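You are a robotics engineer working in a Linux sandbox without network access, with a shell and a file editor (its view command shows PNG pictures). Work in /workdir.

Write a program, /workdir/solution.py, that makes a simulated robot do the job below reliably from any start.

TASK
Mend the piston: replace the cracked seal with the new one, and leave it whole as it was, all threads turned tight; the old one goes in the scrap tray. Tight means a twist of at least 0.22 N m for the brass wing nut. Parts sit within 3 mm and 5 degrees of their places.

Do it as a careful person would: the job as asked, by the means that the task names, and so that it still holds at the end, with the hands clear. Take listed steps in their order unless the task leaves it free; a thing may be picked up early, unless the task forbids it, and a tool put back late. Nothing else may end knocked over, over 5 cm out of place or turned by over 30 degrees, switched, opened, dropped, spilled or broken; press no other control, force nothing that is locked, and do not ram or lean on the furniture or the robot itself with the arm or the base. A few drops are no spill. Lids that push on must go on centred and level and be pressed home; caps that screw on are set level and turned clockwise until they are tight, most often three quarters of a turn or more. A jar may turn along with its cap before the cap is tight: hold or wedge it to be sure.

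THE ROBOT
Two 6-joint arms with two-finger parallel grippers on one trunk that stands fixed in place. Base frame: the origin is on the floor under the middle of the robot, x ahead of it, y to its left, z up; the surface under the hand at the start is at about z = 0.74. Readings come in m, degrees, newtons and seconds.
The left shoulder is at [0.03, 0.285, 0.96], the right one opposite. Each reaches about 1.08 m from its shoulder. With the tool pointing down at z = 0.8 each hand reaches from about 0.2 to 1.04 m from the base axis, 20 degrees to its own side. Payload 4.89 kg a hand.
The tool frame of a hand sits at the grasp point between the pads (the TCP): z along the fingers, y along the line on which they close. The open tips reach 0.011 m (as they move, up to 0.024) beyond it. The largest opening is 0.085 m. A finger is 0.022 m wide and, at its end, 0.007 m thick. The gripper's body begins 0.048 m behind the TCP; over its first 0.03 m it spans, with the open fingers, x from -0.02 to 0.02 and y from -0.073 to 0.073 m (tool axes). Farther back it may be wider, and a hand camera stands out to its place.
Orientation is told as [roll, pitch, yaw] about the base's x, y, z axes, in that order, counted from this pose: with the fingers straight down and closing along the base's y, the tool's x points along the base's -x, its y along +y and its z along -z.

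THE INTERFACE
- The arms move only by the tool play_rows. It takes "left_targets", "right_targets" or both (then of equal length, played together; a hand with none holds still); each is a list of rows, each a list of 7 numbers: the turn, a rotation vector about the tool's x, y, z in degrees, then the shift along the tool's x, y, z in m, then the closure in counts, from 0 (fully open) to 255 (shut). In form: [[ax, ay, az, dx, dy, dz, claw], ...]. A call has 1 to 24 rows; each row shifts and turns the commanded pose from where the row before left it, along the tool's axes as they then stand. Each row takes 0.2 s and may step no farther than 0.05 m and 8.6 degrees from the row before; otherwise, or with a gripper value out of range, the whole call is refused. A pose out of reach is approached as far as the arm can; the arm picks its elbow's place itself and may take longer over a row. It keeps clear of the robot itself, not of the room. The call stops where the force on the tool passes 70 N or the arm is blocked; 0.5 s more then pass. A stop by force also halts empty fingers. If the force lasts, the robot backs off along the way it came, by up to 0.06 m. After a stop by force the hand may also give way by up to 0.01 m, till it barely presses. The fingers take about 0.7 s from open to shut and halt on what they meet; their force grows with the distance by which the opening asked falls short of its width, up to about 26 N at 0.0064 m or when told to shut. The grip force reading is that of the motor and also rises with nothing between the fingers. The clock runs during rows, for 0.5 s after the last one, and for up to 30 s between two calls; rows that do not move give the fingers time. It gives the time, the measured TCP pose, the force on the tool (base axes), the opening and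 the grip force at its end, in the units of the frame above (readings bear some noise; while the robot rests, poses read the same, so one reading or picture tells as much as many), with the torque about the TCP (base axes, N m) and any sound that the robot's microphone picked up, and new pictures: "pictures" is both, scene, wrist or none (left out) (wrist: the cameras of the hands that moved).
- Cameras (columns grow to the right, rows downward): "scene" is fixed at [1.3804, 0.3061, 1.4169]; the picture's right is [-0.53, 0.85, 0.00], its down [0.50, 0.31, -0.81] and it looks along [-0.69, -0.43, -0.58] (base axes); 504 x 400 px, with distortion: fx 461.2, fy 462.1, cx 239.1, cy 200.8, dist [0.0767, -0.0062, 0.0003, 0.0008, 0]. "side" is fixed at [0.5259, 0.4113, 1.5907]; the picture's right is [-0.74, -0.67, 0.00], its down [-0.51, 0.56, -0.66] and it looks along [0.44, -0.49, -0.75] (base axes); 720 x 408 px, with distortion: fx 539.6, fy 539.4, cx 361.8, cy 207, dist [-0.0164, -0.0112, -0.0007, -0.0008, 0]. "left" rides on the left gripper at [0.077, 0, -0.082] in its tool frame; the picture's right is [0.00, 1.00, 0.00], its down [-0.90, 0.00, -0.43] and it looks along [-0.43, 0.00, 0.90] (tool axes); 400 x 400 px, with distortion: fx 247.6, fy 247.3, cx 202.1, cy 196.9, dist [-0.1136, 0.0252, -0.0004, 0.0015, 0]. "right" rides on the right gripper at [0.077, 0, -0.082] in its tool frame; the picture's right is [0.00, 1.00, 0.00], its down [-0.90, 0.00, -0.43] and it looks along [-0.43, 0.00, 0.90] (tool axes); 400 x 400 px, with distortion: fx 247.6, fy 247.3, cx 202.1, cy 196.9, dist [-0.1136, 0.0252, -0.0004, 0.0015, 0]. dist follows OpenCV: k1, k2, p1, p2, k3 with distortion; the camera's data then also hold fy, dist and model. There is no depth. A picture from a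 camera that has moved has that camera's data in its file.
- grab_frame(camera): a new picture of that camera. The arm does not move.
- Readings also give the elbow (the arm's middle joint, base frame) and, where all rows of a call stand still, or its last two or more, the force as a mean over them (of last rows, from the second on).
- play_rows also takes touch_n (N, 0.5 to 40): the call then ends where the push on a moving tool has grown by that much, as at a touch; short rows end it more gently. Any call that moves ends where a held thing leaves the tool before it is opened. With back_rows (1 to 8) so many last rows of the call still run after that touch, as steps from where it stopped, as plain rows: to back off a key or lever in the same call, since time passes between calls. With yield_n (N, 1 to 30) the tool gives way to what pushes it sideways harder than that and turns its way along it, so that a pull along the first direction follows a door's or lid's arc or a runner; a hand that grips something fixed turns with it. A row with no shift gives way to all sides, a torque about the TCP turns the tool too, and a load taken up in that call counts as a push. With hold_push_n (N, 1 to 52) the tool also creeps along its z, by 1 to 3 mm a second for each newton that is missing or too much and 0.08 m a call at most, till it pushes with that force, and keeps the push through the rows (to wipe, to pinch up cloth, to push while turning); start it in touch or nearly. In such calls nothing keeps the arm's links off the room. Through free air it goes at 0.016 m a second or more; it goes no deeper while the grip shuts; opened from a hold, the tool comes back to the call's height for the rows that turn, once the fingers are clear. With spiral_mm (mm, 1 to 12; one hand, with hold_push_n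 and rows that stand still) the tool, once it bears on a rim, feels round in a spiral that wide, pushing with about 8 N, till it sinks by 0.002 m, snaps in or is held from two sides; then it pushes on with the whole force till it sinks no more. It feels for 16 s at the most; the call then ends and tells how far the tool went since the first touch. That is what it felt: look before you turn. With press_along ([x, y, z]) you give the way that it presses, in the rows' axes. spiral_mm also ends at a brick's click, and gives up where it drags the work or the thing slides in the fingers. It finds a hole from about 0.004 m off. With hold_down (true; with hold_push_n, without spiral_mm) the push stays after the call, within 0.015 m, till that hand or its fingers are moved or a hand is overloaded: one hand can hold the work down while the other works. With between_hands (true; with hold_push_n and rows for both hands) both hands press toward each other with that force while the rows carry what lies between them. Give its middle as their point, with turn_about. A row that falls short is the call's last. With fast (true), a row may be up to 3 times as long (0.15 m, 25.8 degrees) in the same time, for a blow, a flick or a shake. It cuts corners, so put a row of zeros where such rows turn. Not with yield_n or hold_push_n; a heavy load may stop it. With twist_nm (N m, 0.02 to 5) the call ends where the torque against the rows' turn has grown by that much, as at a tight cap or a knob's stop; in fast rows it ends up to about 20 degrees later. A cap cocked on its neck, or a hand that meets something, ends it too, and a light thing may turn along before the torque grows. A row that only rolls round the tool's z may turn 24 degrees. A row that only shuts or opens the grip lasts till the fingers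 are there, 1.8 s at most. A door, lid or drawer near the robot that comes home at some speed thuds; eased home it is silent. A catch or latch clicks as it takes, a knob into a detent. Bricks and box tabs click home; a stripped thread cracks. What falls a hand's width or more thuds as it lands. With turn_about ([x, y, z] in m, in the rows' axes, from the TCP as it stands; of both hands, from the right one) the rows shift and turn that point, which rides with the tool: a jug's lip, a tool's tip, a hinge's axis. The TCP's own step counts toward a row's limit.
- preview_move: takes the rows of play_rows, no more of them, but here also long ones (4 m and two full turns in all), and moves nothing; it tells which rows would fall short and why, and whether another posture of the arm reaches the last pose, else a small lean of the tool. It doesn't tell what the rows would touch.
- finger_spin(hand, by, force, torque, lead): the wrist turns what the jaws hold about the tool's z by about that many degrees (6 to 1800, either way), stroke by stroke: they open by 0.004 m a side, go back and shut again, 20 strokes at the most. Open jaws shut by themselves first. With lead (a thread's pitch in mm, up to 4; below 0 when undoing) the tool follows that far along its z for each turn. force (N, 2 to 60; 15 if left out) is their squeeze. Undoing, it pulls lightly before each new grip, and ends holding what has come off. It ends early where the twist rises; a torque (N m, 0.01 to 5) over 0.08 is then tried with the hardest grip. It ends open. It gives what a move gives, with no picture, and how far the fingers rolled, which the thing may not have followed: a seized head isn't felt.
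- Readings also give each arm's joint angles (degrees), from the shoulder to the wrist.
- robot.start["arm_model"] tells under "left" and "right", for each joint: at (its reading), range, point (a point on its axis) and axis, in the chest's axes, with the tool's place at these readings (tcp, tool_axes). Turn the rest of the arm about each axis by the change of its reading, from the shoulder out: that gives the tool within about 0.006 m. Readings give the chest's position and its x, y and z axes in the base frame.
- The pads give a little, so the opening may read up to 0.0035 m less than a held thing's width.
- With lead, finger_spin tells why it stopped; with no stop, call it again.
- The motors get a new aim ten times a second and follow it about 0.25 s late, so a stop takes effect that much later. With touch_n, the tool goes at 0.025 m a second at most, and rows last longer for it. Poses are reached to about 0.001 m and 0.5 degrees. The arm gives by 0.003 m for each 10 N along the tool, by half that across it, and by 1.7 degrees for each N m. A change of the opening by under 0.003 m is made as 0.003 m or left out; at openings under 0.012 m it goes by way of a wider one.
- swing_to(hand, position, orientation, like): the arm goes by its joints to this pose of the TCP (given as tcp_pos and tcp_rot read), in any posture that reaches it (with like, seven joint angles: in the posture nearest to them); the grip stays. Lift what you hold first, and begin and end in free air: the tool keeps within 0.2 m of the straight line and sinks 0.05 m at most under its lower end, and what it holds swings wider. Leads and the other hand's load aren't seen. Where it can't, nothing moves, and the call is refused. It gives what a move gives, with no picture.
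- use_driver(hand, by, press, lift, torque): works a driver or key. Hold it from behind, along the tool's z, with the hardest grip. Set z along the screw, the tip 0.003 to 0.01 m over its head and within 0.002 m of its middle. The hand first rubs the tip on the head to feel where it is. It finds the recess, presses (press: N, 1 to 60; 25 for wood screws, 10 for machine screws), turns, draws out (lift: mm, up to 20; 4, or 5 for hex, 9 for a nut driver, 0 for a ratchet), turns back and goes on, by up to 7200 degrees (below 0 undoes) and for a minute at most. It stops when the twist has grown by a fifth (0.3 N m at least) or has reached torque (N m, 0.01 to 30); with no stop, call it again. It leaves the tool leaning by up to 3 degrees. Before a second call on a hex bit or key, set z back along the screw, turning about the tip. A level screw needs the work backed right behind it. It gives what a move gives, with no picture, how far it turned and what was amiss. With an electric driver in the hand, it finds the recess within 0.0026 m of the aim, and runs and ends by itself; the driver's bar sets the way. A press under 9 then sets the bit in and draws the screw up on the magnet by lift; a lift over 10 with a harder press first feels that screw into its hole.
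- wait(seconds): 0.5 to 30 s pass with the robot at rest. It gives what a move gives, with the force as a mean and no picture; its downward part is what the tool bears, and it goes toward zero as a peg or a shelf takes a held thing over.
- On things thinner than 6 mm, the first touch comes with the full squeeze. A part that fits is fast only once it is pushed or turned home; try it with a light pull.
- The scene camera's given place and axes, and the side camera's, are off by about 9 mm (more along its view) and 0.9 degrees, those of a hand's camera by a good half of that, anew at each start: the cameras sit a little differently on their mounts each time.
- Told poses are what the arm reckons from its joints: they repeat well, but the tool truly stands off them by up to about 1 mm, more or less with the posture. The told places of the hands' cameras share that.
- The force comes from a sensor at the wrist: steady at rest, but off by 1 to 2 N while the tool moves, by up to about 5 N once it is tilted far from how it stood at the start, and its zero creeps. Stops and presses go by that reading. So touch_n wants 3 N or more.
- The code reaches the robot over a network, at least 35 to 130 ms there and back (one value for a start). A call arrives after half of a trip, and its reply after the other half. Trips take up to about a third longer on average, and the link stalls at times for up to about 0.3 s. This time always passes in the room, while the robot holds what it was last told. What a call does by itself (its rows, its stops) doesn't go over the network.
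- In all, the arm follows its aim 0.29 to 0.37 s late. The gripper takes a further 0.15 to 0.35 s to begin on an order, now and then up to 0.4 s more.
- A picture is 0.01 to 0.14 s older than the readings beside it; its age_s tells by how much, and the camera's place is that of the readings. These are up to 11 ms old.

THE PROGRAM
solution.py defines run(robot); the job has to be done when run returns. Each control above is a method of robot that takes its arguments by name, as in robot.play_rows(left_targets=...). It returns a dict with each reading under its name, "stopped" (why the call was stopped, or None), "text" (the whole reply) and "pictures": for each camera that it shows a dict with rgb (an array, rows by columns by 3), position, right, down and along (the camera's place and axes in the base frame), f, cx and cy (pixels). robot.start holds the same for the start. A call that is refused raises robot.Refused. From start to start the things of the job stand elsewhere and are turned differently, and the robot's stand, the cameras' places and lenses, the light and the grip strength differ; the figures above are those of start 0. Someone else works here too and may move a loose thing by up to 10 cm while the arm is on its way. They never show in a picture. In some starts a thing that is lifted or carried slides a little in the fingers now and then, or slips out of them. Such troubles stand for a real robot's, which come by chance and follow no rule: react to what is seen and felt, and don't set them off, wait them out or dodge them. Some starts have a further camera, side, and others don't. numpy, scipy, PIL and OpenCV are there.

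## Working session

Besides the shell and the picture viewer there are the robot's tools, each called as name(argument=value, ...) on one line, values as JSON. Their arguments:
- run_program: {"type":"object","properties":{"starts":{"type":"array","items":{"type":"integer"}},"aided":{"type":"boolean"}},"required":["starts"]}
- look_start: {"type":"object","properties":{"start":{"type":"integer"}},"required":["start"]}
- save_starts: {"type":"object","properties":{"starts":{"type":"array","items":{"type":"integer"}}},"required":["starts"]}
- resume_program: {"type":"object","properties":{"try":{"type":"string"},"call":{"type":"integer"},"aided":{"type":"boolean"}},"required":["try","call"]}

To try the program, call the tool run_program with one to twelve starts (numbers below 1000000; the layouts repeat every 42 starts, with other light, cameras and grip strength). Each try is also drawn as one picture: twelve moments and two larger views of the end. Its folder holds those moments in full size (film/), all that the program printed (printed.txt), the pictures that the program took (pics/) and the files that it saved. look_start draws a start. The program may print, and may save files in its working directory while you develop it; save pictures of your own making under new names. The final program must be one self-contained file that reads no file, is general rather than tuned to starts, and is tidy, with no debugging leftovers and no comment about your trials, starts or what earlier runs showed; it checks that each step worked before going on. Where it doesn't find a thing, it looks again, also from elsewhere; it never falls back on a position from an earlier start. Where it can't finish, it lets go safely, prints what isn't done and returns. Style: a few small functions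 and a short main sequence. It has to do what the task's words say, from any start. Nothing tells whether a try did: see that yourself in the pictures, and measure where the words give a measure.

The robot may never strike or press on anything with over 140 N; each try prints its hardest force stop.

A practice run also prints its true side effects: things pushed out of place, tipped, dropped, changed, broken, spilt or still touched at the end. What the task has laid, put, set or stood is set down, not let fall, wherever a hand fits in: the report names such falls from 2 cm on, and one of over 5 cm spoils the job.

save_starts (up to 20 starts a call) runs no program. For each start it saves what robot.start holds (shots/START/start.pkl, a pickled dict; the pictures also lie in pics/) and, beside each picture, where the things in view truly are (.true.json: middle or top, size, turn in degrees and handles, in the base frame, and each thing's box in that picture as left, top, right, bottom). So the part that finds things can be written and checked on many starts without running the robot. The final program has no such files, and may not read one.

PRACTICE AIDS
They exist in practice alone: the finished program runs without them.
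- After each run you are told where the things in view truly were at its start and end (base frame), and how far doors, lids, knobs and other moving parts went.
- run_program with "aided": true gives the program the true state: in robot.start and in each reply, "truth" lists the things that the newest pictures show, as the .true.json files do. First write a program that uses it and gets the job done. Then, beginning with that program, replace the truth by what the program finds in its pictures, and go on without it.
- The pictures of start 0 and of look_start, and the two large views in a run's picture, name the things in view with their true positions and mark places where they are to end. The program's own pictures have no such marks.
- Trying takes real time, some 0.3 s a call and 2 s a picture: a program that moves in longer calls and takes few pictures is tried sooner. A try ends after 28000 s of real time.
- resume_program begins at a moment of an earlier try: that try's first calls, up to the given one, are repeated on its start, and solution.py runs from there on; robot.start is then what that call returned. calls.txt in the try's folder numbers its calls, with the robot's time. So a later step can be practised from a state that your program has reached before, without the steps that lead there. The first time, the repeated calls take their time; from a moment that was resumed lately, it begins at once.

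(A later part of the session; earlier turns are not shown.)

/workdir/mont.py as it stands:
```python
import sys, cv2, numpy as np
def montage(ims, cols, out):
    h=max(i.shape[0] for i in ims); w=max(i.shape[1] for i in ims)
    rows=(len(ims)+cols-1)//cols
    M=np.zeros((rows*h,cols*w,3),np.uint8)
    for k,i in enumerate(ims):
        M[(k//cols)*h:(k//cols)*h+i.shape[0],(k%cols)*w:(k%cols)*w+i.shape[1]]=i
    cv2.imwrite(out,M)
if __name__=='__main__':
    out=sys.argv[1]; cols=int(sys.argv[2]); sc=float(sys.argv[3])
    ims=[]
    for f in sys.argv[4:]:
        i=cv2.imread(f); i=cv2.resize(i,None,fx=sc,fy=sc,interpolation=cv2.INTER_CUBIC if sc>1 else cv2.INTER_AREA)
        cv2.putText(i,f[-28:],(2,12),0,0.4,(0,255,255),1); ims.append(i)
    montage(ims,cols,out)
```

View /workdir/v/a.png

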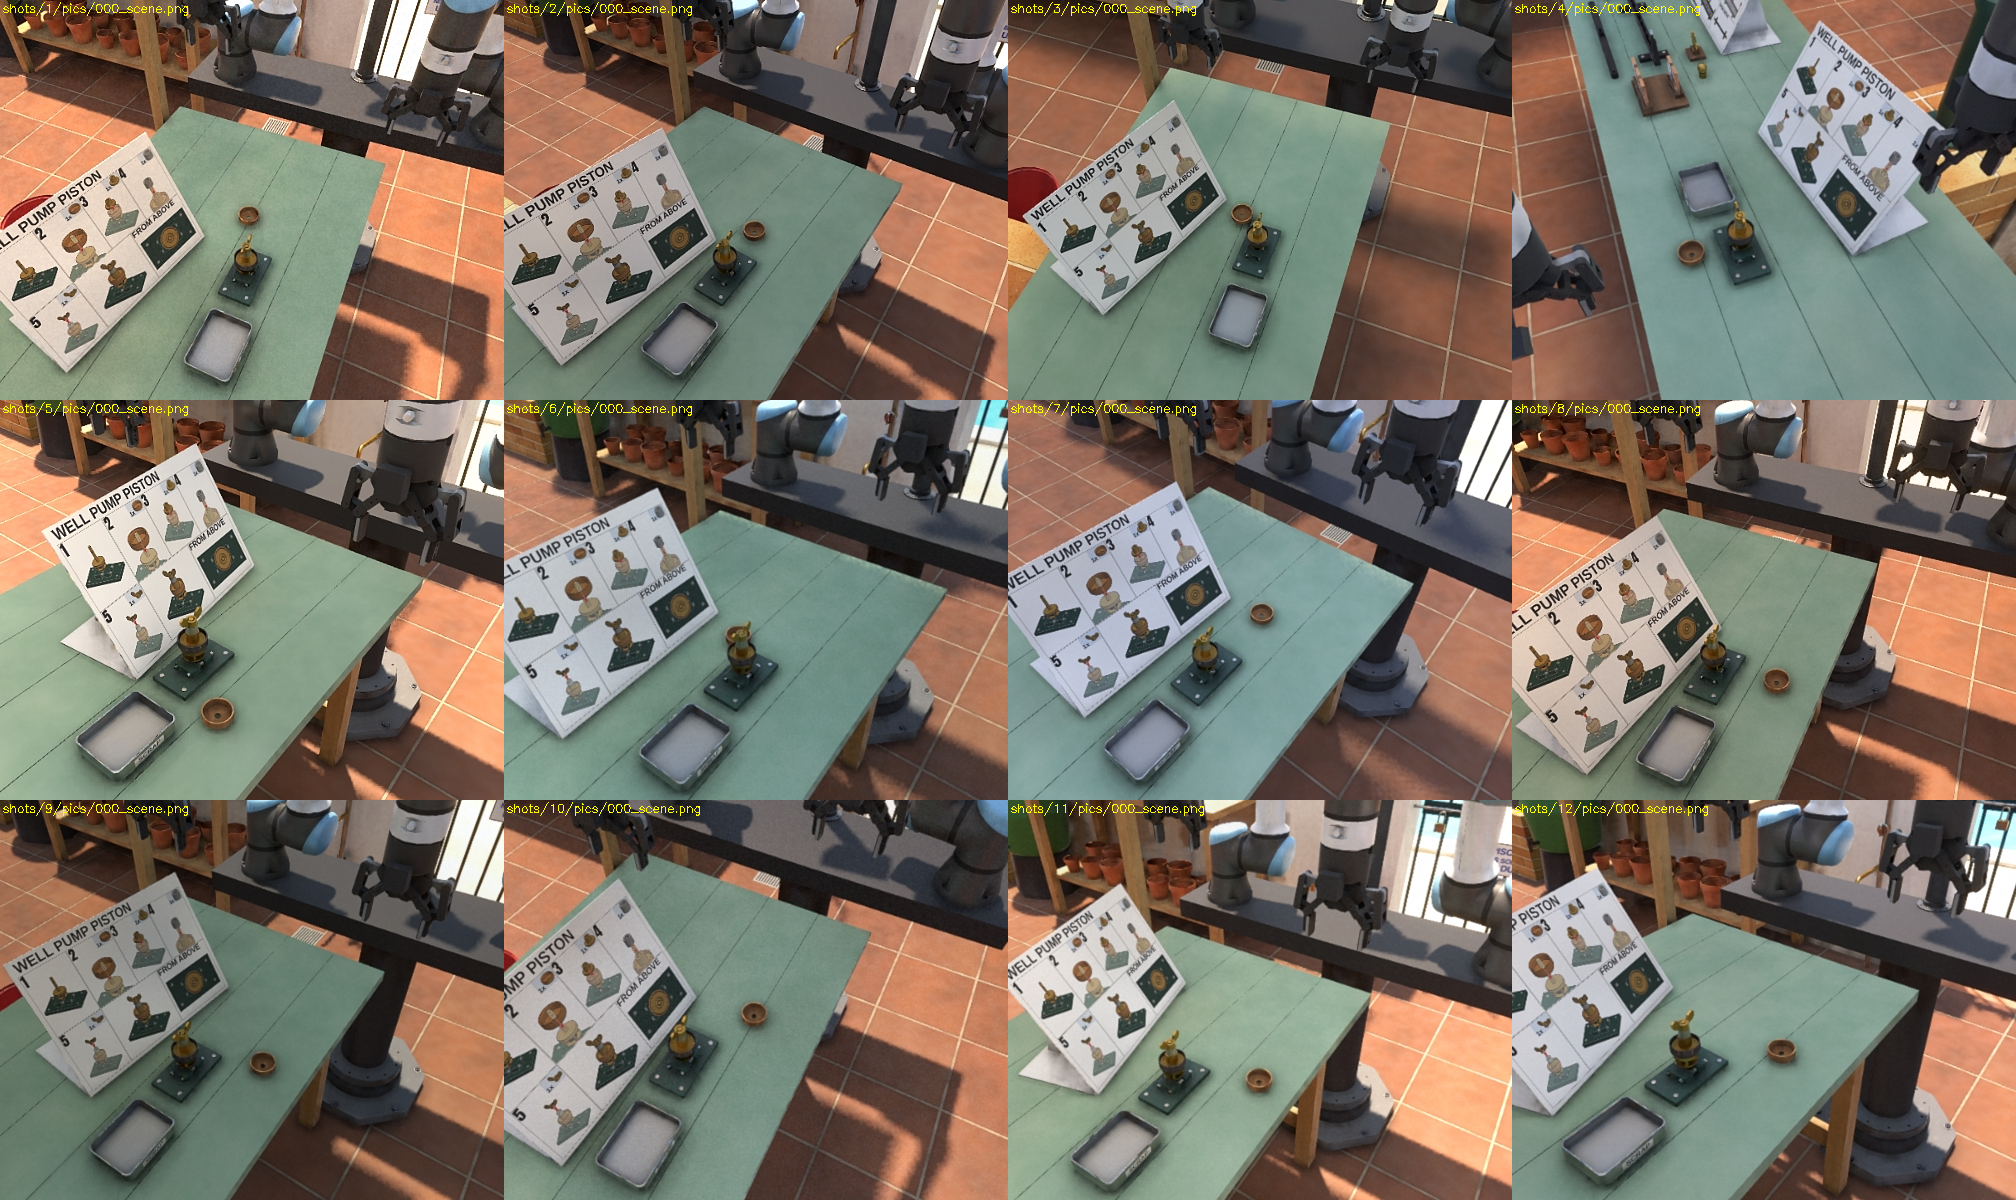

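```bash
cd /workdir && mkdir -p dev && cat > dev/base.py <<'E'
import numpy as np, cv2, pickle, json, time
from scipy.spatial.transform import Rotation as Rot
R0 = np.diag([-1., 1., -1.])
def rot_of(rpy): return Rot.from_euler('xyz', rpy, degrees=True).as_matrix() @ R0
def rpy_of(R): return Rot.from_matrix(R @ R0).as_euler('xyz', degrees=True)
def rv(v): return Rot.from_rotvec(np.radians(v)).as_matrix()
class Hand:
    def __init__(s, robot, side):
        s.robot, s.side, s.claw = robot, side, 0
        s.take(robot.start)
    def take(s, r):
        s.r = r
        s.p = np.array(r[s.side + '_tcp_pos'], float); s.R = rot_of(r[s.side + '_tcp_rot'])
        s.F = np.array(r[s.side + '_ft_force'], float); s.M = np.array(r[s.side + '_moment'], float)
        s.w = r[s.side + '_gripper_width']; s.q = r[s.side + '_joint angles']
        return r
    def say(s, tag=''):
        print(f"{tag:14s} t={s.r['time_s']:.1f} p={np.round(s.p,4)} rpy={np.round(rpy_of(s.R),1)} F={s.F} M={s.M} w={s.w} ff={s.r[s.side+'_finger_force']} q={s.q} stop={s.r['stopped']}")
    def rows(s, rows, **kw):
        return s.take(s.robot.play_rows(**{s.side + '_targets': [[float(v) for v in r] for r in rows]}, **kw))
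    def plan(s, p, R, step=0.04, turn=8., n=None):
        w = Rot.from_matrix(s.R.T @ R).as_rotvec(degrees=True); d = np.array(p) - s.p
        n = n or max(1, int(np.ceil(max(np.linalg.norm(d) / step, np.linalg.norm(w) / turn))))
        return [[*(w / n), *((s.R @ rv(w * k / n)).T @ d / n), s.claw] for k in range(n)]
    def move(s, p, R=None, step=0.04, turn=8., **kw):
        R = s.R if R is None else R
        rows = s.plan(p, R, step, turn)
        for k in range(0, len(rows), 24):
            r = s.rows(rows[k:k + 24], **kw)
            if r['stopped']: break
        return r
    def grip(s, claw, **kw):
        s.claw = claw
        return s.rows([[0] * 6 + [claw]], **kw)
    def snap(s, name, cam=None):
        r = s.robot.grab_frame(camera=cam or s.side)
        pic = r['pictures'][cam or s.side]
        pickle.dump(dict(pic=pic, p=s.p, R=s.R, w=s.w, truth=r.get('truth'), side=s.side), open(name + '.pkl', 'wb'))
        cv2.imwrite(name + '.png', pic['rgb'][:, :, ::-1])
        return r
def down(yaw, pitch=0., roll=0.):
    return rv([0, 0, yaw]) @ rv([0, pitch, 0]) @ rv([roll, 0, 0]) @ R0
def truth(r, name):
    t = r['truth']
    t = t['things'] if isinstance(t, dict) else t
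    for x in t:
        if x['name'] == name: return x
E
cat > dev/e1.py <<'E'
def run(robot):
    print(robot.start['truth'])
    h = Hand(robot, 'left')
    c = np.array(truth(robot.start, 'brass wing nut')['centre'])
    ns = np.array(truth(robot.start, 'new seal')['centre'])
    r = h.move([c[0], c[1], 1.0], down(0)); h.say('a'); print(r['text']); print(r.keys())
    r = h.snap('a'); print(r['text']); print(r.keys())
    h.move([c[0], c[1], 0.91], down(0)); h.say('b'); h.snap('b')
    h.move([c[0], c[1], 0.91], down(-90)); h.say('c'); h.snap('c')
    h.move([c[0], c[1]+0.05, 0.90], down(-90, -30)); h.say('d'); h.snap('d')
    h.move([c[0], c[1]+0.07, 0.87], down(-90, -45)); h.say('e'); h.snap('e')
    h.move([c[0], c[1]+0.07, 0.95], down(-90, -45)); h.say('e'); h.snap('e2')
    h.move([c[0]+0.1, c[1]-0.05, 0.95], down(-90, -45)); h.say('e'); h.snap('e3')
    h.move([c[0]-0.0, c[1]-0.05, 0.95], down(-90, -45)); h.say('e'); h.snap('e4')
    h.move([c[0], c[1]+0.05, 0.98], down(-90, 0)); h.say('e')
    h.move([c[0]-0.06, c[1], 0.90], down(0, -30)); h.say('f'); h.snap('f')
    h.move([ns[0], ns[1], 0.90], down(0)); h.say('g')
    h.move([ns[0], ns[1], 0.79], down(0)); h.say('g'); h.snap('g')
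    h.grip(128); h.say('h'); h.snap('h')
    h.grip(255); h.say('i'); h.snap('i')
    for cl in (220, 200, 160, 100, 50, 0):
        h.grip(cl); h.say(str(cl))
    h.snap('s', 'scene')
E
cat dev/base.py dev/e1.py > solution.py
```

```text
(no output)
```

run_program(starts=[2], aided=true)

```text
start 2: the program ran to its end; ended at 35 s after 33 calls; force stops 0; side effects: none; picture: runs/004_start2/film.png
truly, at the start (base frame, m): new seal middle [0.636, 0.022, 0.749], turned -148.0 degrees; brass follower middle [0.78, 0.04, 0.82], turned -180.0 degrees; steel spacer middle [0.78, 0.04, 0.842], turned -180.0 degrees; brass wing nut middle [0.78, 0.04, 0.862], turned -180.0 degrees; cracked seal middle [0.78, 0.04, 0.811], turned 180.0 degrees; scrap top [0.96, 0.06, 0.744], turned 180.0 degrees
truly, at the end (base frame, m): new seal middle [0.636, 0.022, 0.749], turned -148.0 degrees; brass follower middle [0.78, 0.04, 0.82], turned -180.0 degrees; steel spacer middle [0.78, 0.04, 0.842], turned -180.0 degrees; brass wing nut middle [0.78, 0.04, 0.862], turned -180.0 degrees; cracked seal middle [0.78, 0.04, 0.811], turned 180.0 degrees; scrap top [0.96, 0.06, 0.744], turned 180.0 degrees; piston leaflet middle [0.904, -0.166, 0.873], turned 172.0 degrees; scrap tray middle [0.96, 0.06, 0.754], turned 180.0 degrees
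=14.5 p=[ 0.8798 -0.0098  0.9497] rpy=[  0.  -44.5 -90. ] F=[-1.7 -0.4 -1.4] M=[-0.12 -0.21  0.2 ] w=0.0851 ff=0.0 q=[8.6, 59.1, 0.0, 41.2, 108.8, 46.1, -77.9] stop=None
e              t=16.0 p=[ 0.7803 -0.0103  0.9492] rpy=[  0.1 -45.2 -90. ] F=[-1.1 -0.3 -0.8] M=[-0.06 -0.14  0.13] w=0.0851 ff=0.1 q=[9.7, 44.3, 0.0, 69.9, 124.0, 45.6, -76.3] stop=None
e              t=17.9 p=[0.78   0.0903 0.9793] rpy=[ -0.1  -0.5 -89.9] F=[-0.1  0.1 -0.1] M=[-0.01 -0.03  0.  ] w=0.0851 ff=0.0 q=[14.7, 43.2, 0.0, 53.9, 97.1, 89.5, -75.2] stop=None
f              t=20.9 p=[0.7202 0.0402 0.9003] rpy=[  0.6 -30.3  -0.4] F=[-1.6 -0.4  0.1] M=[ 0.03 -0.22  0.07] w=0.0851 ff=0.0 q=[23.6, 35.9, 0.0, 92.2, 156.1, 102.1, 20.4] stop=None
g              t=22.4 p=[0.6359 0.0224 0.9009] rpy=[ 0.2  0.  -0.2] F=[0.3 0.  0. ] M=[ 0.    0.03 -0.01] w=0.0851 ff=0.0 q=[23.6, 33.5, 0.0, 82.4, 115.8, 90.1, 23.4] stop=None
g              t=23.7 p=[0.6349 0.0209 0.7895] rpy=[-0.2  0.5  0.3] F=[0.4 0.  0.8] M=[-0.02  0.05  0.01] w=0.0851 ff=0.1 q=[23.6, 41.7, 0.0, 87.0, 128.3, 89.7, 23.9] stop=None
h              t=25.8 p=[0.635  0.0211 0.7896] rpy=[-0.2  0.4  0.3] F=[0.1 0.3 0.3] M=[-0.04  0.    0.01] w=0.0426 ff=0.1 q=[23.6, 41.7, 0.0, 87.1, 128.4, 89.6, 23.9] stop=None
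i              t=27.3 p=[0.635  0.0211 0.7896] rpy=[-0.2  0.4  0.3] F=[0.3 0.3 0.1] M=[-0.03  0.02  0.01] w=0.0 ff=34.6 q=[23.6, 41.7, 0.0, 87.1, 128.4, 89.6, 23.9] stop=None
220            t=28.4 p=[0.635  0.0211 0.7895] rpy=[-0.2  0.4  0.3] F=[-0.1  0.4 -0.1] M=[-0.05 -0.03  0.01] w=0.0122 ff=0.0 q=[23.6, 41.7, 0.0, 87.1, 128.4, 89.6, 23.9] stop=None
200            t=29.6 p=[0.635  0.0211 0.7895] rpy=[-0.2  0.4  0.3] F=[0.4 0.2 0.1] M=[-0.02  0.03  0.01] w=0.0179 ff=0.0 q=[23.6, 41.7, 0.0, 87.1, 128.4, 89.6, 23.9] stop=None
160            t=30.9 p=[0.635  0.0211 0.7895] rpy=[-0.2  0.4  0.3] F=[0.4 0.5 0.2] M=[-0.06  0.05  0.01] w=0.0319 ff=0.0 q=[23.6, 41.7, 0.0, 87.1, 128.4, 89.6, 23.9] stop=None
100            t=32.1 p=[0.635  0.0211 0.7895] rpy=[-0.2  0.4  0.3] F=[-0.2 -0.1 -0.1] M=[ 0.02 -0.05  0.  ] w=0.0521 ff=0.0 q=[23.6, 41.7, 0.0, 87.1, 128.4, 89.6, 23.9] stop=None
50             t=33.4 p=[0.635  0.0211 0.7895] rpy=[-0.2  0.4  0.3] F=[0.2 0.2 0.2] M=[-0.02  0.02  0.  ] w=0.0688 ff=0.1 q=[23.6, 41.7, 0.0, 87.1, 128.4, 89.6, 23.9] stop=None
0              t=34.6 p=[0.635  0.0211 0.7896] rpy=[-0.2  0.4  0.3] F=[-0.1  0.1  0.2] M=[-0.01 -0.04  0.  ] w=0.0847 ff=0.1 q=[23.6, 41.7, 0.0, 87.1, 128.4, 89.6, 23.9] stop=None
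```

```bash
cd /workdir && ls -R runs/004_start2 | head -80; head -80 runs/004_start2/printed.txt; cat runs/004_start2/calls.txt | head
```

```text
runs/004_start2:
a.pkl
a.png
b.pkl
b.png
c.pkl
c.png
calls.txt
d.pkl
d.png
e.pkl
e.png
e2.pkl
e2.png
e3.pkl
e3.png
e4.pkl
e4.png
f.pkl
f.png
film
film.png
g.pkl
g.png
h.pkl
h.png
i.pkl
i.png
pics
printed.txt
s.pkl
s.png
solution.py

runs/004_start2/film:
00_0s.png
01_6s.png
02_6s.png
03_12s.png
04_18s.png
05_18s.png
06_24s.png
07_24s.png
08_30s.png
09_35s.png
10_35s.png
11_35s.png

runs/004_start2/pics:
000_left.json
000_left.png
000_right.json
000_right.png
000_scene.json
000_scene.png
000_side.json
000_side.png
002_left.json
002_left.png
005_left.json
005_left.png
007_left.json
007_left.png
009_left.json
009_left.png
012_left.json
012_left.png
014_left.json
014_left.png
016_left.json
016_left.png
018_left.json
018_left.png
022_left.json
022_left.png
026_left.json
026_left.png
028_left.json
028_left.png
030_left.json
[{'name': 'new seal', 'centre': [0.636, 0.022, 0.749], 'size': [0.054, 0.054, 0.018], 'yaw': -148.0, 'tilt': 0, 'foot_top_z': [0.74, 0.758]}, {'name': 'brass follower', 'centre': [0.78, 0.04, 0.82], 'size': [0.046, 0.046, 0.028], 'yaw': -180.0, 'tilt': 0, 'foot_top_z': [0.806, 0.834]}, {'name': 'steel spacer', 'centre': [0.78, 0.04, 0.842], 'size': [0.021, 0.021, 0.016], 'yaw': -180.0, 'tilt': 0, 'foot_top_z': [0.834, 0.85]}, {'name': 'brass wing nut', 'centre': [0.78, 0.04, 0.862], 'size': [0.052, 0.02, 0.025], 'yaw': -180.0, 'tilt': 0, 'foot_top_z': [0.85, 0.875]}, {'name': 'cracked seal', 'centre': [0.78, 0.04, 0.811], 'size': [0.054, 0.054, 0.018], 'yaw': 180.0, 'tilt': 0, 'foot_top_z': [0.802, 0.82]}, {'name': 'scrap', 'top': [0.96, 0.06, 0.744], 'size': [0.124, 0.094], 'yaw': 180.0}]
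a              t=3.5 p=[0.7796 0.0416 1.0008] rpy=[0. 0. 0.] F=[ 0.  -0.3  0.2] M=[ 0.05 -0.01 -0.01] w=0.0851 ff=0.0 q=[18.2, 46.8, 0.0, 44.4, 91.2, 90.0, 18.2] stop=None
time_s: 3.5
left_tcp_pos: [0.7796, 0.0416, 1.0008]
left_tcp_rot: [0.0, 0.0, 0.0]
left_ft_force: [0.0, -0.3, 0.2]
left_moment: [0.05, -0.01, -0.01]
left_gripper_width: 0.0851
left_finger_force: 0.0
left_joint angles: [18.2, 46.8, 0.0, 44.4, 91.2, 90.0, 18.2]
left_elbow: [0.352, 0.3161, 1.2509]
right_tcp_pos: [0.5291, -0.186, 1.1433]
right_tcp_rot: [0.1, 0.0, 0.0]
right_ft_force: [-0.3, 0.2, 0.3]
right_moment: [-0.03, -0.04, -0.01]
right_gripper_width: 0.0851
right_finger_force: 0.1
right_joint angles: [11.7, 2.0, 0.0, 88.0, 90.0, 90.0, 11.7]
right_elbow: [0.0731, -0.41, 1.385]
left joints allow a turn about the tool's z of: [190.0, -150.0]
chest position: [0.0001, -0.0, 0.96]
chest axes: [[1.0, 0.0, 0.0], [0.0, 1.0, 0.0], [0.0, 0.0, 1.0]]
dict_keys(['stopped', 'text', 'time_s', 'left_tcp_pos', 'left_tcp_rot', 'left_ft_force', 'left_moment', 'left_gripper_width', 'left_finger_force', 'left_joint angles', 'left_elbow', 'right_tcp_pos', 'right_tcp_rot', 'right_ft_force', 'right_moment', 'right_gripper_width', 'right_finger_force', 'right_joint angles', 'right_elbow', "left joints allow a turn about the tool's z of", 'chest position', 'chest axes', 'truth', 'pictures'])
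taken
dict_keys(['stopped', 'text', 'taken', 'truth', 'pictures'])
b              t=5.7 p=[0.7802 0.0387 0.9088] rpy=[0. 0. 0.] F=[0.  0.  0.7] M=[0. 0. 0.] w=0.0851 ff=0.2 q=[18.4, 49.2, 0.0, 53.6, 102.8, 90.0, 18.4] stop=None
c              t=8.8 p=[0.7795 0.0402 0.9102] rpy=[ -0.1   0.  -90.1] F=[-0.1  0.   0.1] M=[-0.01 -0.02 -0.01] w=0.0851 ff=0.1 q=[18.3, 49.0, 0.0, 53.8, 102.6, 89.9, -71.8] stop=None
d              t=10.3 p=[0.7799 0.0902 0.9005] rpy=[  0.4 -29.9 -89.9] F=[-0.9  0.  -1.2] M=[-0.09 -0.13  0.09] w=0.0851 ff=0.1 q=[5.9, 42.0, 0.0, 74.2, 120.0, 60.3, -82.9] stop=None
e              t=11.6 p=[0.7802 0.11   0.8697] rpy=[ -0.3 -45.2 -90. ] F=[-1.2 -0.1 -1.3] M=[-0.12 -0.15  0.15] w=0.0851 ff=0.0 q=[0.4, 44.7, 0.0, 79.7, 124.4, 44.8, -89.8] stop=None
e              t=12.9 p=[0.7799 0.1098 0.9505] rpy=[ -0.2 -45.1 -90. ] F=[-1.6 -0.4 -1.4] M=[-0.12 -0.19  0.19] w=0.0851 ff=0.0 q=[0.4, 39.0, 0.0, 76.5, 115.7, 44.9, -89.6] stop=None
e              t=14.5 p=[ 0.8798 -0.0098  0.9497] rpy=[  0.  -44.5 -90. ] F=[-1.7 -0.4 -1.4] M=[-0.12 -0.21  0.2 ] w=0.0851 ff=0.0 q=[8.6, 59.1, 0.0, 41.2, 108.8, 46.1, -77.9] stop=None
e              t=16.0 p=[ 0.7803 -0.0103  0.9492] rpy=[  0.1 -45.2 -90. ] F=[-1.1 -0.3 -0.8] M=[-0.06 -0.14  0.13] w=0.0851 ff=0.1 q=[9.7, 44.3, 0.0, 69.9, 124.0, 45.6, -76.3] stop=None
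e              t=17.9 p=[0.78   0.0903 0.9793] rpy=[ -0.1  -0.5 -89.9] F=[-0.1  0.1 -0.1] M=[-0.01 -0.03  0.  ] w=0.0851 ff=0.0 q=[14.7, 43.2, 0.0, 53.9, 97.1, 89.5, -75.2] stop=None
f              t=20.9 p=[0.7202 0.0402 0.9003] rpy=[  0.6 -30.3  -0.4] F=[-1.6 -0.4  0.1] M=[ 0.03 -0.22  0.07] w=0.0851 ff=0.0 q=[23.6, 35.9, 0.0, 92.2, 156.1, 102.1, 20.4] stop=None
g              t=22.4 p=[0.6359 0.0224 0.9009] rpy=[ 0.2  0.  -0.2] F=[0.3 0.  0. ] M=[ 0.    0.03 -0.01] w=0.0851 ff=0.0 q=[23.6, 33.5, 0.0, 82.4, 115.8, 90.1, 23.4] stop=None
g              t=23.7 p=[0.6349 0.0209 0.7895] rpy=[-0.2  0.5  0.3] F=[0.4 0.  0.8] M=[-0.02  0.05  0.01] w=0.0851 ff=0.1 q=[23.6, 41.7, 0.0, 87.0, 128.3, 89.7, 23.9] stop=None
h              t=25.8 p=[0.635  0.0211 0.7896] rpy=[-0.2  0.4  0.3] F=[0.1 0.3 0.3] M=[-0.04  0.    0.01] w=0.0426 ff=0.1 q=[23.6, 41.7, 0.0, 87.1, 128.4, 89.6, 23.9] stop=None
i              t=27.3 p=[0.635  0.0211 0.7896] rpy=[-0.2  0.4  0.3] F=[0.3 0.3 0.1] M=[-0.03  0.02  0.01] w=0.0 ff=34.6 q=[23.6, 41.7, 0.0, 87.1, 128.4, 89.6, 23.9] stop=None
220            t=28.4 p=[0.635  0.0211 0.7895] rpy=[-0.2  0.4  0.3] F=[-0.1  0.4 -0.1] M=[-0.05 -0.03  0.01] w=0.0122 ff=0.0 q=[23.6, 41.7, 0.0, 87.1, 128.4, 89.6, 23.9] stop=None
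200            t=29.6 p=[0.635  0.0211 0.7895] rpy=[-0.2  0.4  0.3] F=[0.4 0.2 0.1] M=[-0.02  0.03  0.01] w=0.0179 ff=0.0 q=[23.6, 41.7, 0.0, 87.1, 128.4, 89.6, 23.9] stop=None
160            t=30.9 p=[0.635  0.0211 0.7895] rpy=[-0.2  0.4  0.3] F=[0.4 0.5 0.2] M=[-0.06  0.05  0.01] w=0.0319 ff=0.0 q=[23.6, 41.7, 0.0, 87.1, 128.4, 89.6, 23.9] stop=None
100            t=32.1 p=[0.635  0.0211 0.7895] rpy=[-0.2  0.4  0.3] F=[-0.2 -0.1 -0.1] M=[ 0.02 -0.05  0.  ] w=0.0521 ff=0.0 q=[23.6, 41.7, 0.0, 87.1, 128.4, 89.6, 23.9] stop=None
50             t=33.4 p=[0.635  0.0211 0.7895] rpy=[-0.2  0.4  0.3] F=[0.2 0.2 0.2] M=[-0.02  0.02  0.  ] w=0.0688 ff=0.1 q=[23.6, 41.7, 0.0, 87.1, 128.4, 89.6, 23.9] stop=None
0              t=34.6 p=[0.635  0.0211 0.7896] rpy=[-0.2  0.4  0.3] F=[-0.1  0.1  0.2] M=[-0.01 -0.04  0.  ] w=0.0847 ff=0.1 q=[23.6, 41.7, 0.0, 87.1, 128.4, 89.6, 23.9] stop=None
1 3.5 s play_rows
2 3.6 s grab_frame
3 5.7 s play_rows
4 5.7 s grab_frame
5 8.8 s play_rows
6 8.8 s grab_frame
7 10.3 s play_rows
8 10.3 s grab_frame
9 11.6 s play_rows
10 11.7 s grab_frame
```

View /workdir/runs/004_start2/film.png

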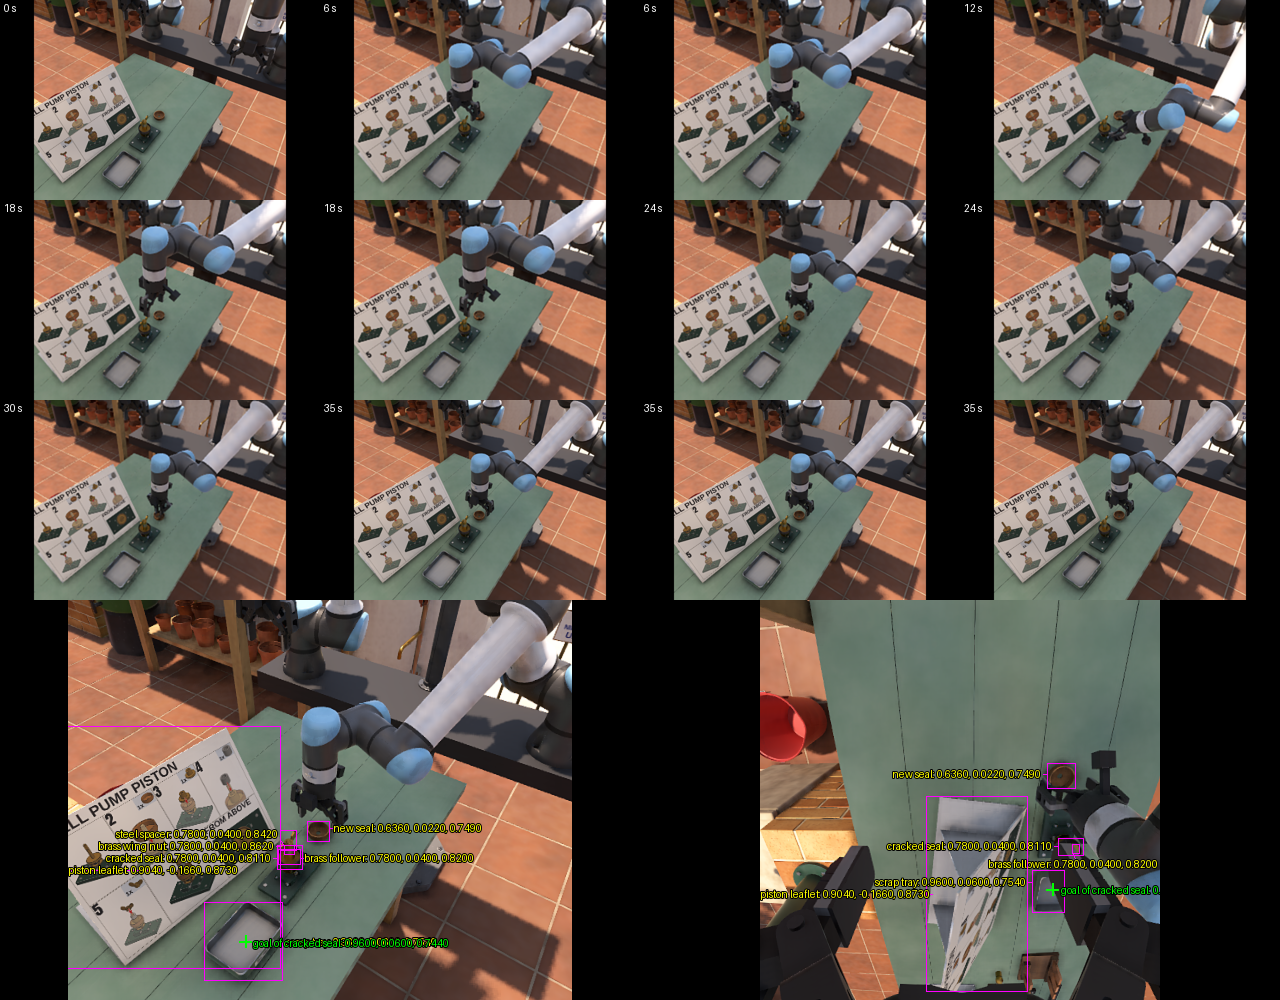

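```bash
cd /workdir && R=runs/004_start2; python3 mont.py v/a.png 3 1.6 $R/{a,b,c,d,e,f}.png; python3 mont.py v/b.png 3 1.6 $R/{e2,e3,e4,g,h,i}.png
```

```text
(no output)
```

View /workdir/v/a.png

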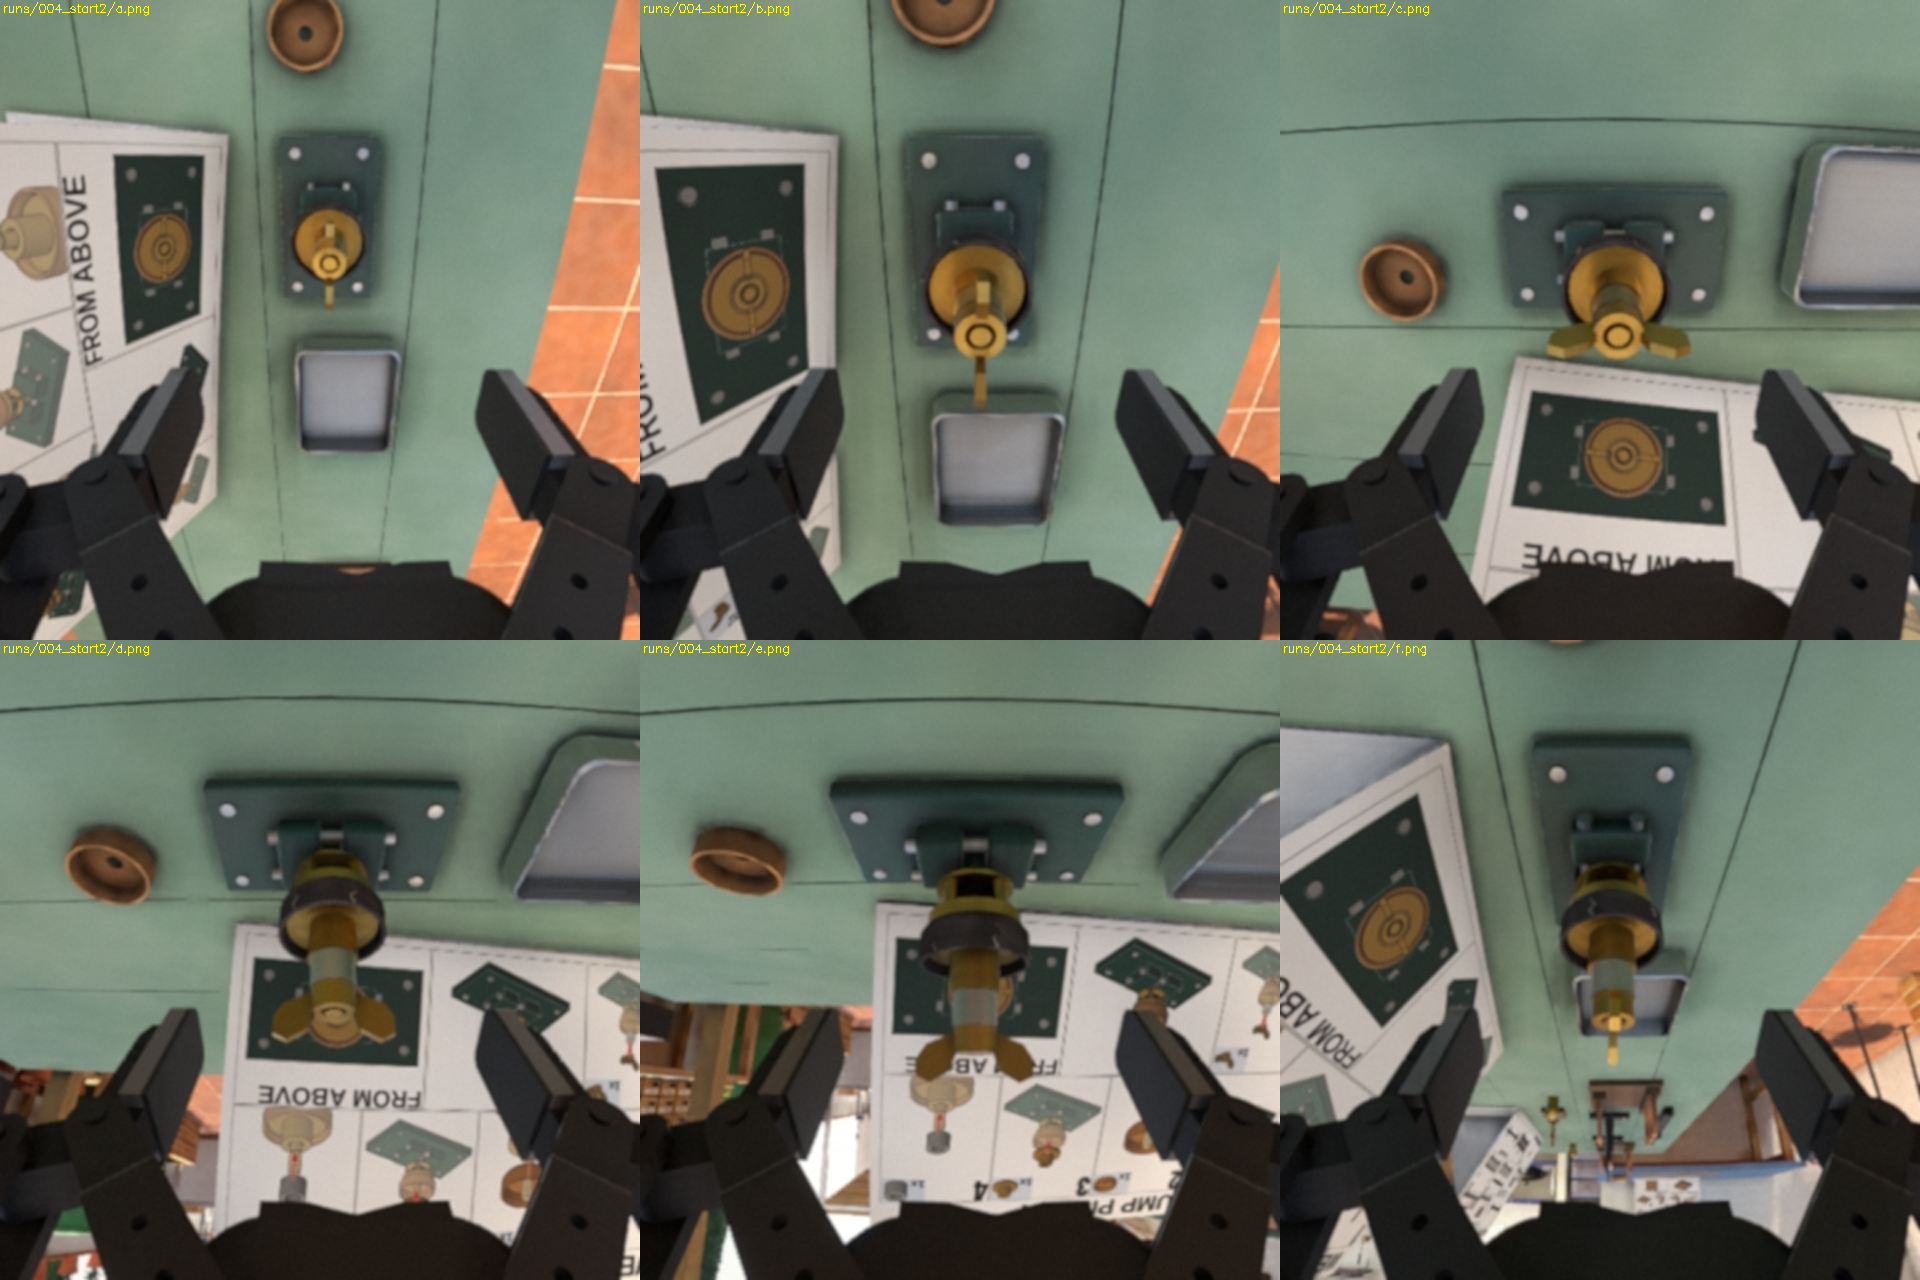

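View /workdir/v/b.png

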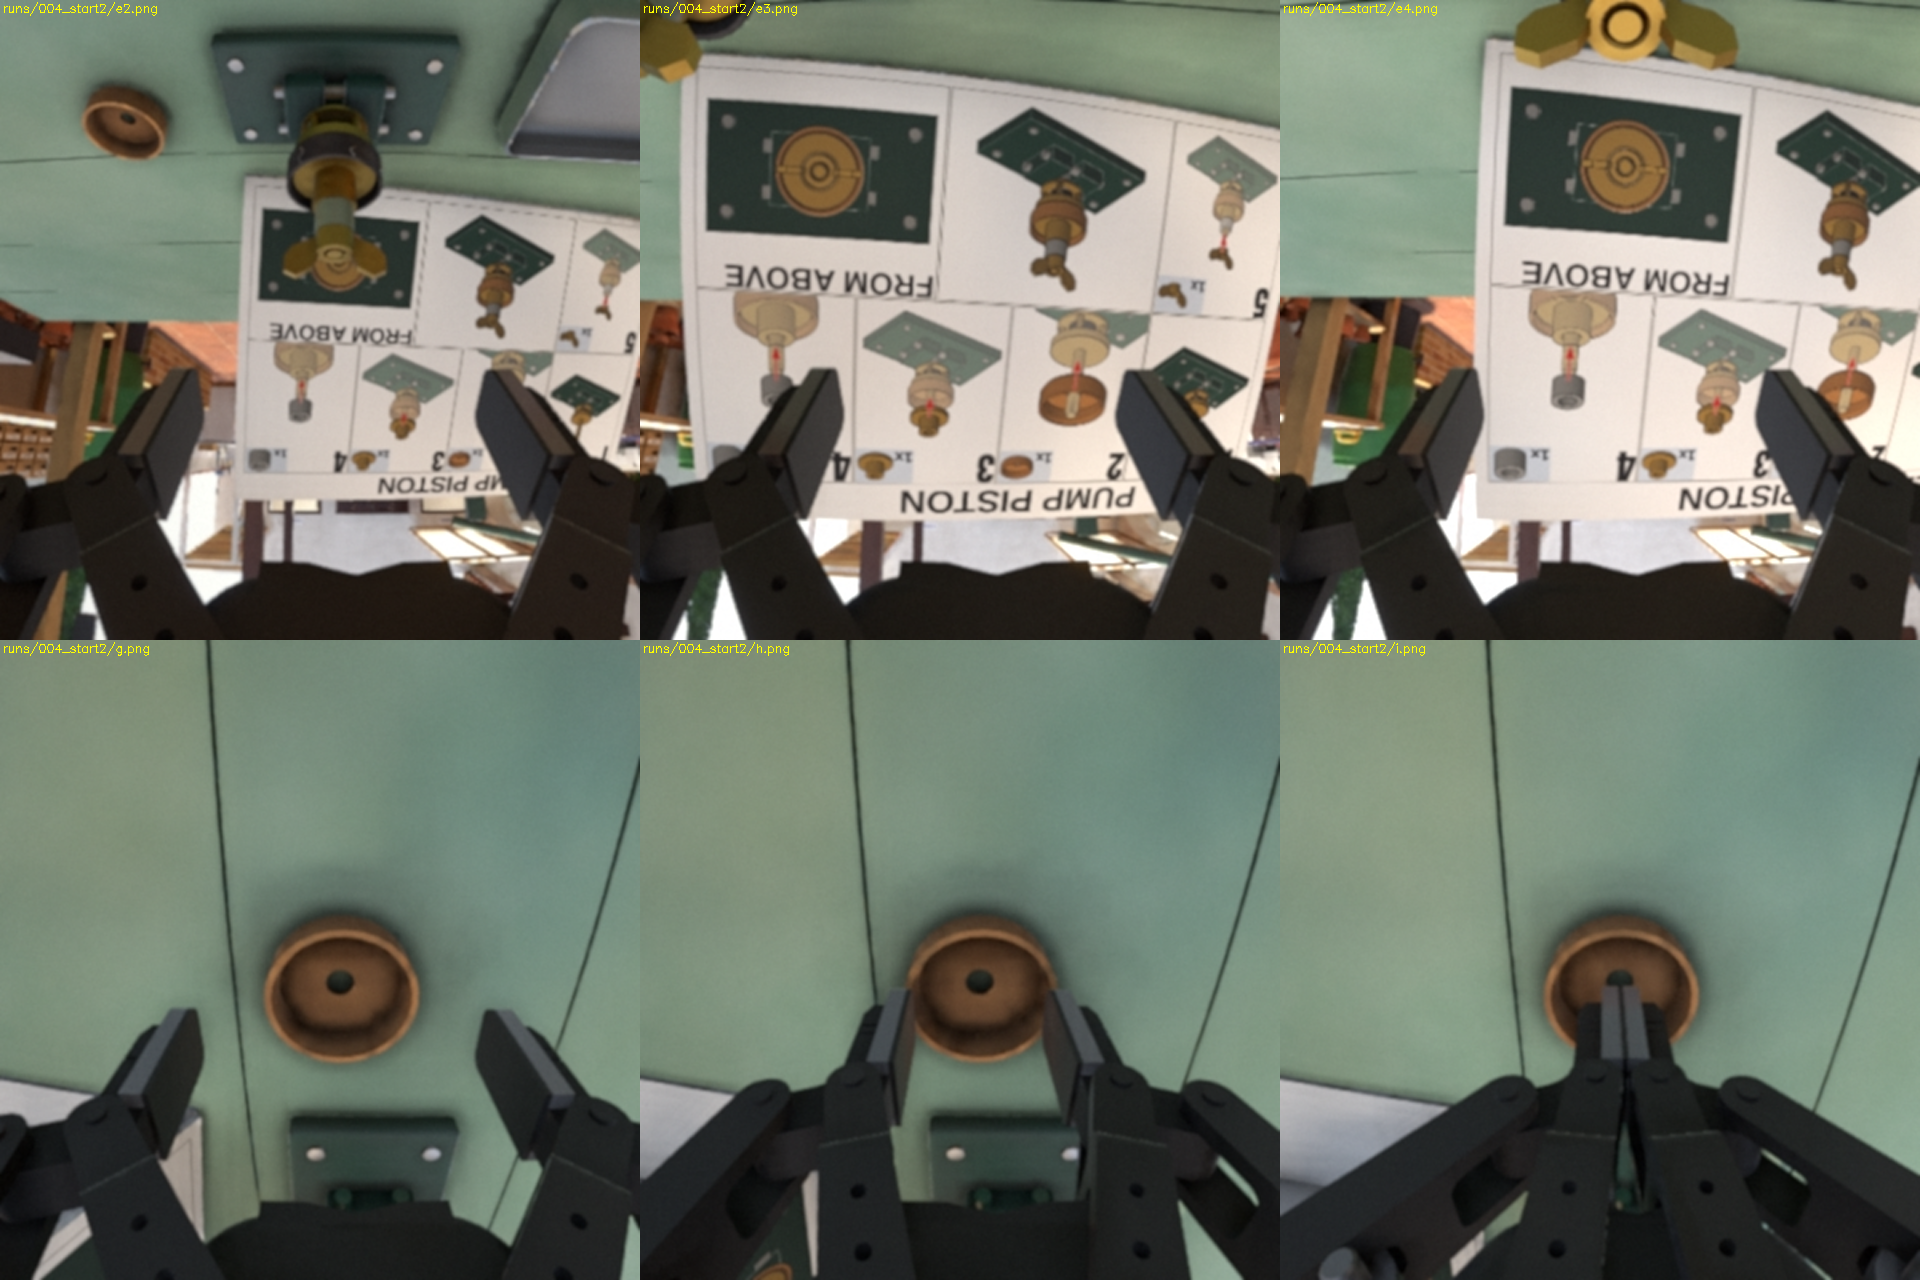

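```bash
cd /workdir && cat > dev/base.py <<'E'
import numpy as np, cv2, pickle, json, time
from scipy.spatial.transform import Rotation as Rot
R0 = np.diag([-1., 1., -1.])
def rot_of(rpy): return Rot.from_euler('xyz', rpy, degrees=True).as_matrix() @ R0
def rpy_of(R): return Rot.from_matrix(R @ R0).as_euler('xyz', degrees=True)
def rv(v): return Rot.from_rotvec(np.radians(v)).as_matrix()
class Hand:
    def __init__(s, robot, side, claw=0):
        s.robot, s.side, s.claw = robot, side, claw
        s.take(robot.start); s.sync()
    def sync(s): s.cp, s.cR = s.p.copy(), s.R.copy()
    def take(s, r):
        s.r = r
        s.p = np.array(r[s.side + '_tcp_pos'], float); s.R = rot_of(r[s.side + '_tcp_rot'])
        s.F = np.array(r[s.side + '_ft_force'], float); s.M = np.array(r[s.side + '_moment'], float)
        s.w = r[s.side + '_gripper_width']; s.q = r[s.side + '_joint angles']
        return r
    def say(s, tag=''):
        extra = [l for l in s.r['text'].split('\n') if not l.startswith(('left', 'right', 'chest', 'time_s'))]
        print(f"{tag:10s} t={s.r['time_s']:.1f} p={np.round(s.p,4)} e={np.round((s.p-s.cp)*1000,1)} rpy={np.round(rpy_of(s.R),1)} F={s.F} M={s.M} w={s.w} ff={s.r[s.side+'_finger_force']} q7={s.q[6]} stop={s.r['stopped']} {extra or ''}")
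    def rows(s, rows, **kw):
        r = s.take(s.robot.play_rows(**{s.side + '_targets': [[float(v) for v in r] for r in rows]}, **kw))
        for x in rows:
            s.cp = s.cp + s.cR @ np.array(x[3:6]); s.cR = s.cR @ rv(x[:3])
        if r['stopped'] or 'hold_push_n' in kw or 'yield_n' in kw: s.sync()
        return r
    def plan(s, p, R, step=0.04, turn=8., n=None):
        w = Rot.from_matrix(s.cR.T @ R).as_rotvec(degrees=True); d = np.array(p) - s.cp
        n = n or max(1, int(np.ceil(max(np.linalg.norm(d) / step, np.linalg.norm(w) / turn))))
        return [[*(w / n), *((s.cR @ rv(w * k / n)).T @ d / n), s.claw] for k in range(n)]
    def move(s, p, R=None, step=0.04, turn=8., still=0, **kw):
        R = s.cR if R is None else R
        rows = s.plan(p, R, step, turn) + [[0] * 6 + [s.claw]] * still
        for k in range(0, len(rows), 24):
            r = s.rows(rows[k:k + 24], **kw)
            if r['stopped']: break
        return r
    def by(s, d, **kw): return s.move(s.cp + np.array(d), **kw)
    def roll(s, deg, dz=0., per=22.5, **kw):
        n = int(np.ceil(abs(deg) / per))
        return s.rows([[0, 0, deg / n, 0, 0, dz / n, s.claw]] * n, **kw)
    def still(s, n=3, **kw): return s.rows([[0] * 6 + [s.claw]] * n, **kw)
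    def grip(s, claw, **kw):
        s.claw = claw
        return s.rows([[0] * 6 + [claw]], **kw)
    def snap(s, name, cam=None):
        r = s.robot.grab_frame(camera=cam or s.side)
        pic = r['pictures'][cam or s.side]
        pickle.dump(dict(pic=pic, p=s.p, R=s.R, w=s.w, truth=r.get('truth'), side=s.side), open(name + '.pkl', 'wb'))
        cv2.imwrite(name + '.png', pic['rgb'][:, :, ::-1])
        return r
def down(yaw, pitch=0., roll=0.):
    return rv([0, 0, yaw]) @ rv([0, pitch, 0]) @ rv([roll, 0, 0]) @ R0
def truth(r, name):
    t = r.get('truth') or []
    for x in t:
        if x['name'] == name: return x
E
cat > dev/e2.py <<'E'
def run(robot):
    h = Hand(robot, 'left')
    c = np.array(truth(robot.start, 'brass wing nut')['centre'])
    h.move([c[0], c[1], 0.95], down(0)); h.say('a')
    h.still(); h.say('a')
    h.claw = 70
    h.move([c[0], c[1], 0.875], down(0), still=2); h.say('b')
    h.grip(255); h.say('grip'); h.still(); h.say('grip'); h.snap('grip')
    for k in range(6):
        h.roll(-4); h.say('r'); 
    print(truth(h.snap('r0'), 'brass wing nut'))
    h.roll(-66); h.say('r')
    print(truth(h.snap('r1'), 'brass wing nut'))
    for k in range(14):
        h.grip(60); h.roll(180); h.grip(255); h.still(); h.say('regrip')
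        h.roll(-180); h.still(); h.say('turned')
        print(truth(h.snap('t%d' % k), 'brass wing nut'))
        h.by([0, 0, 0.003], still=3); h.say('pull')
        if h.F[2] > -3: break
        h.by([0, 0, -0.002])
E
cat dev/base.py dev/e2.py > solution.py
```

```text
(no output)
```

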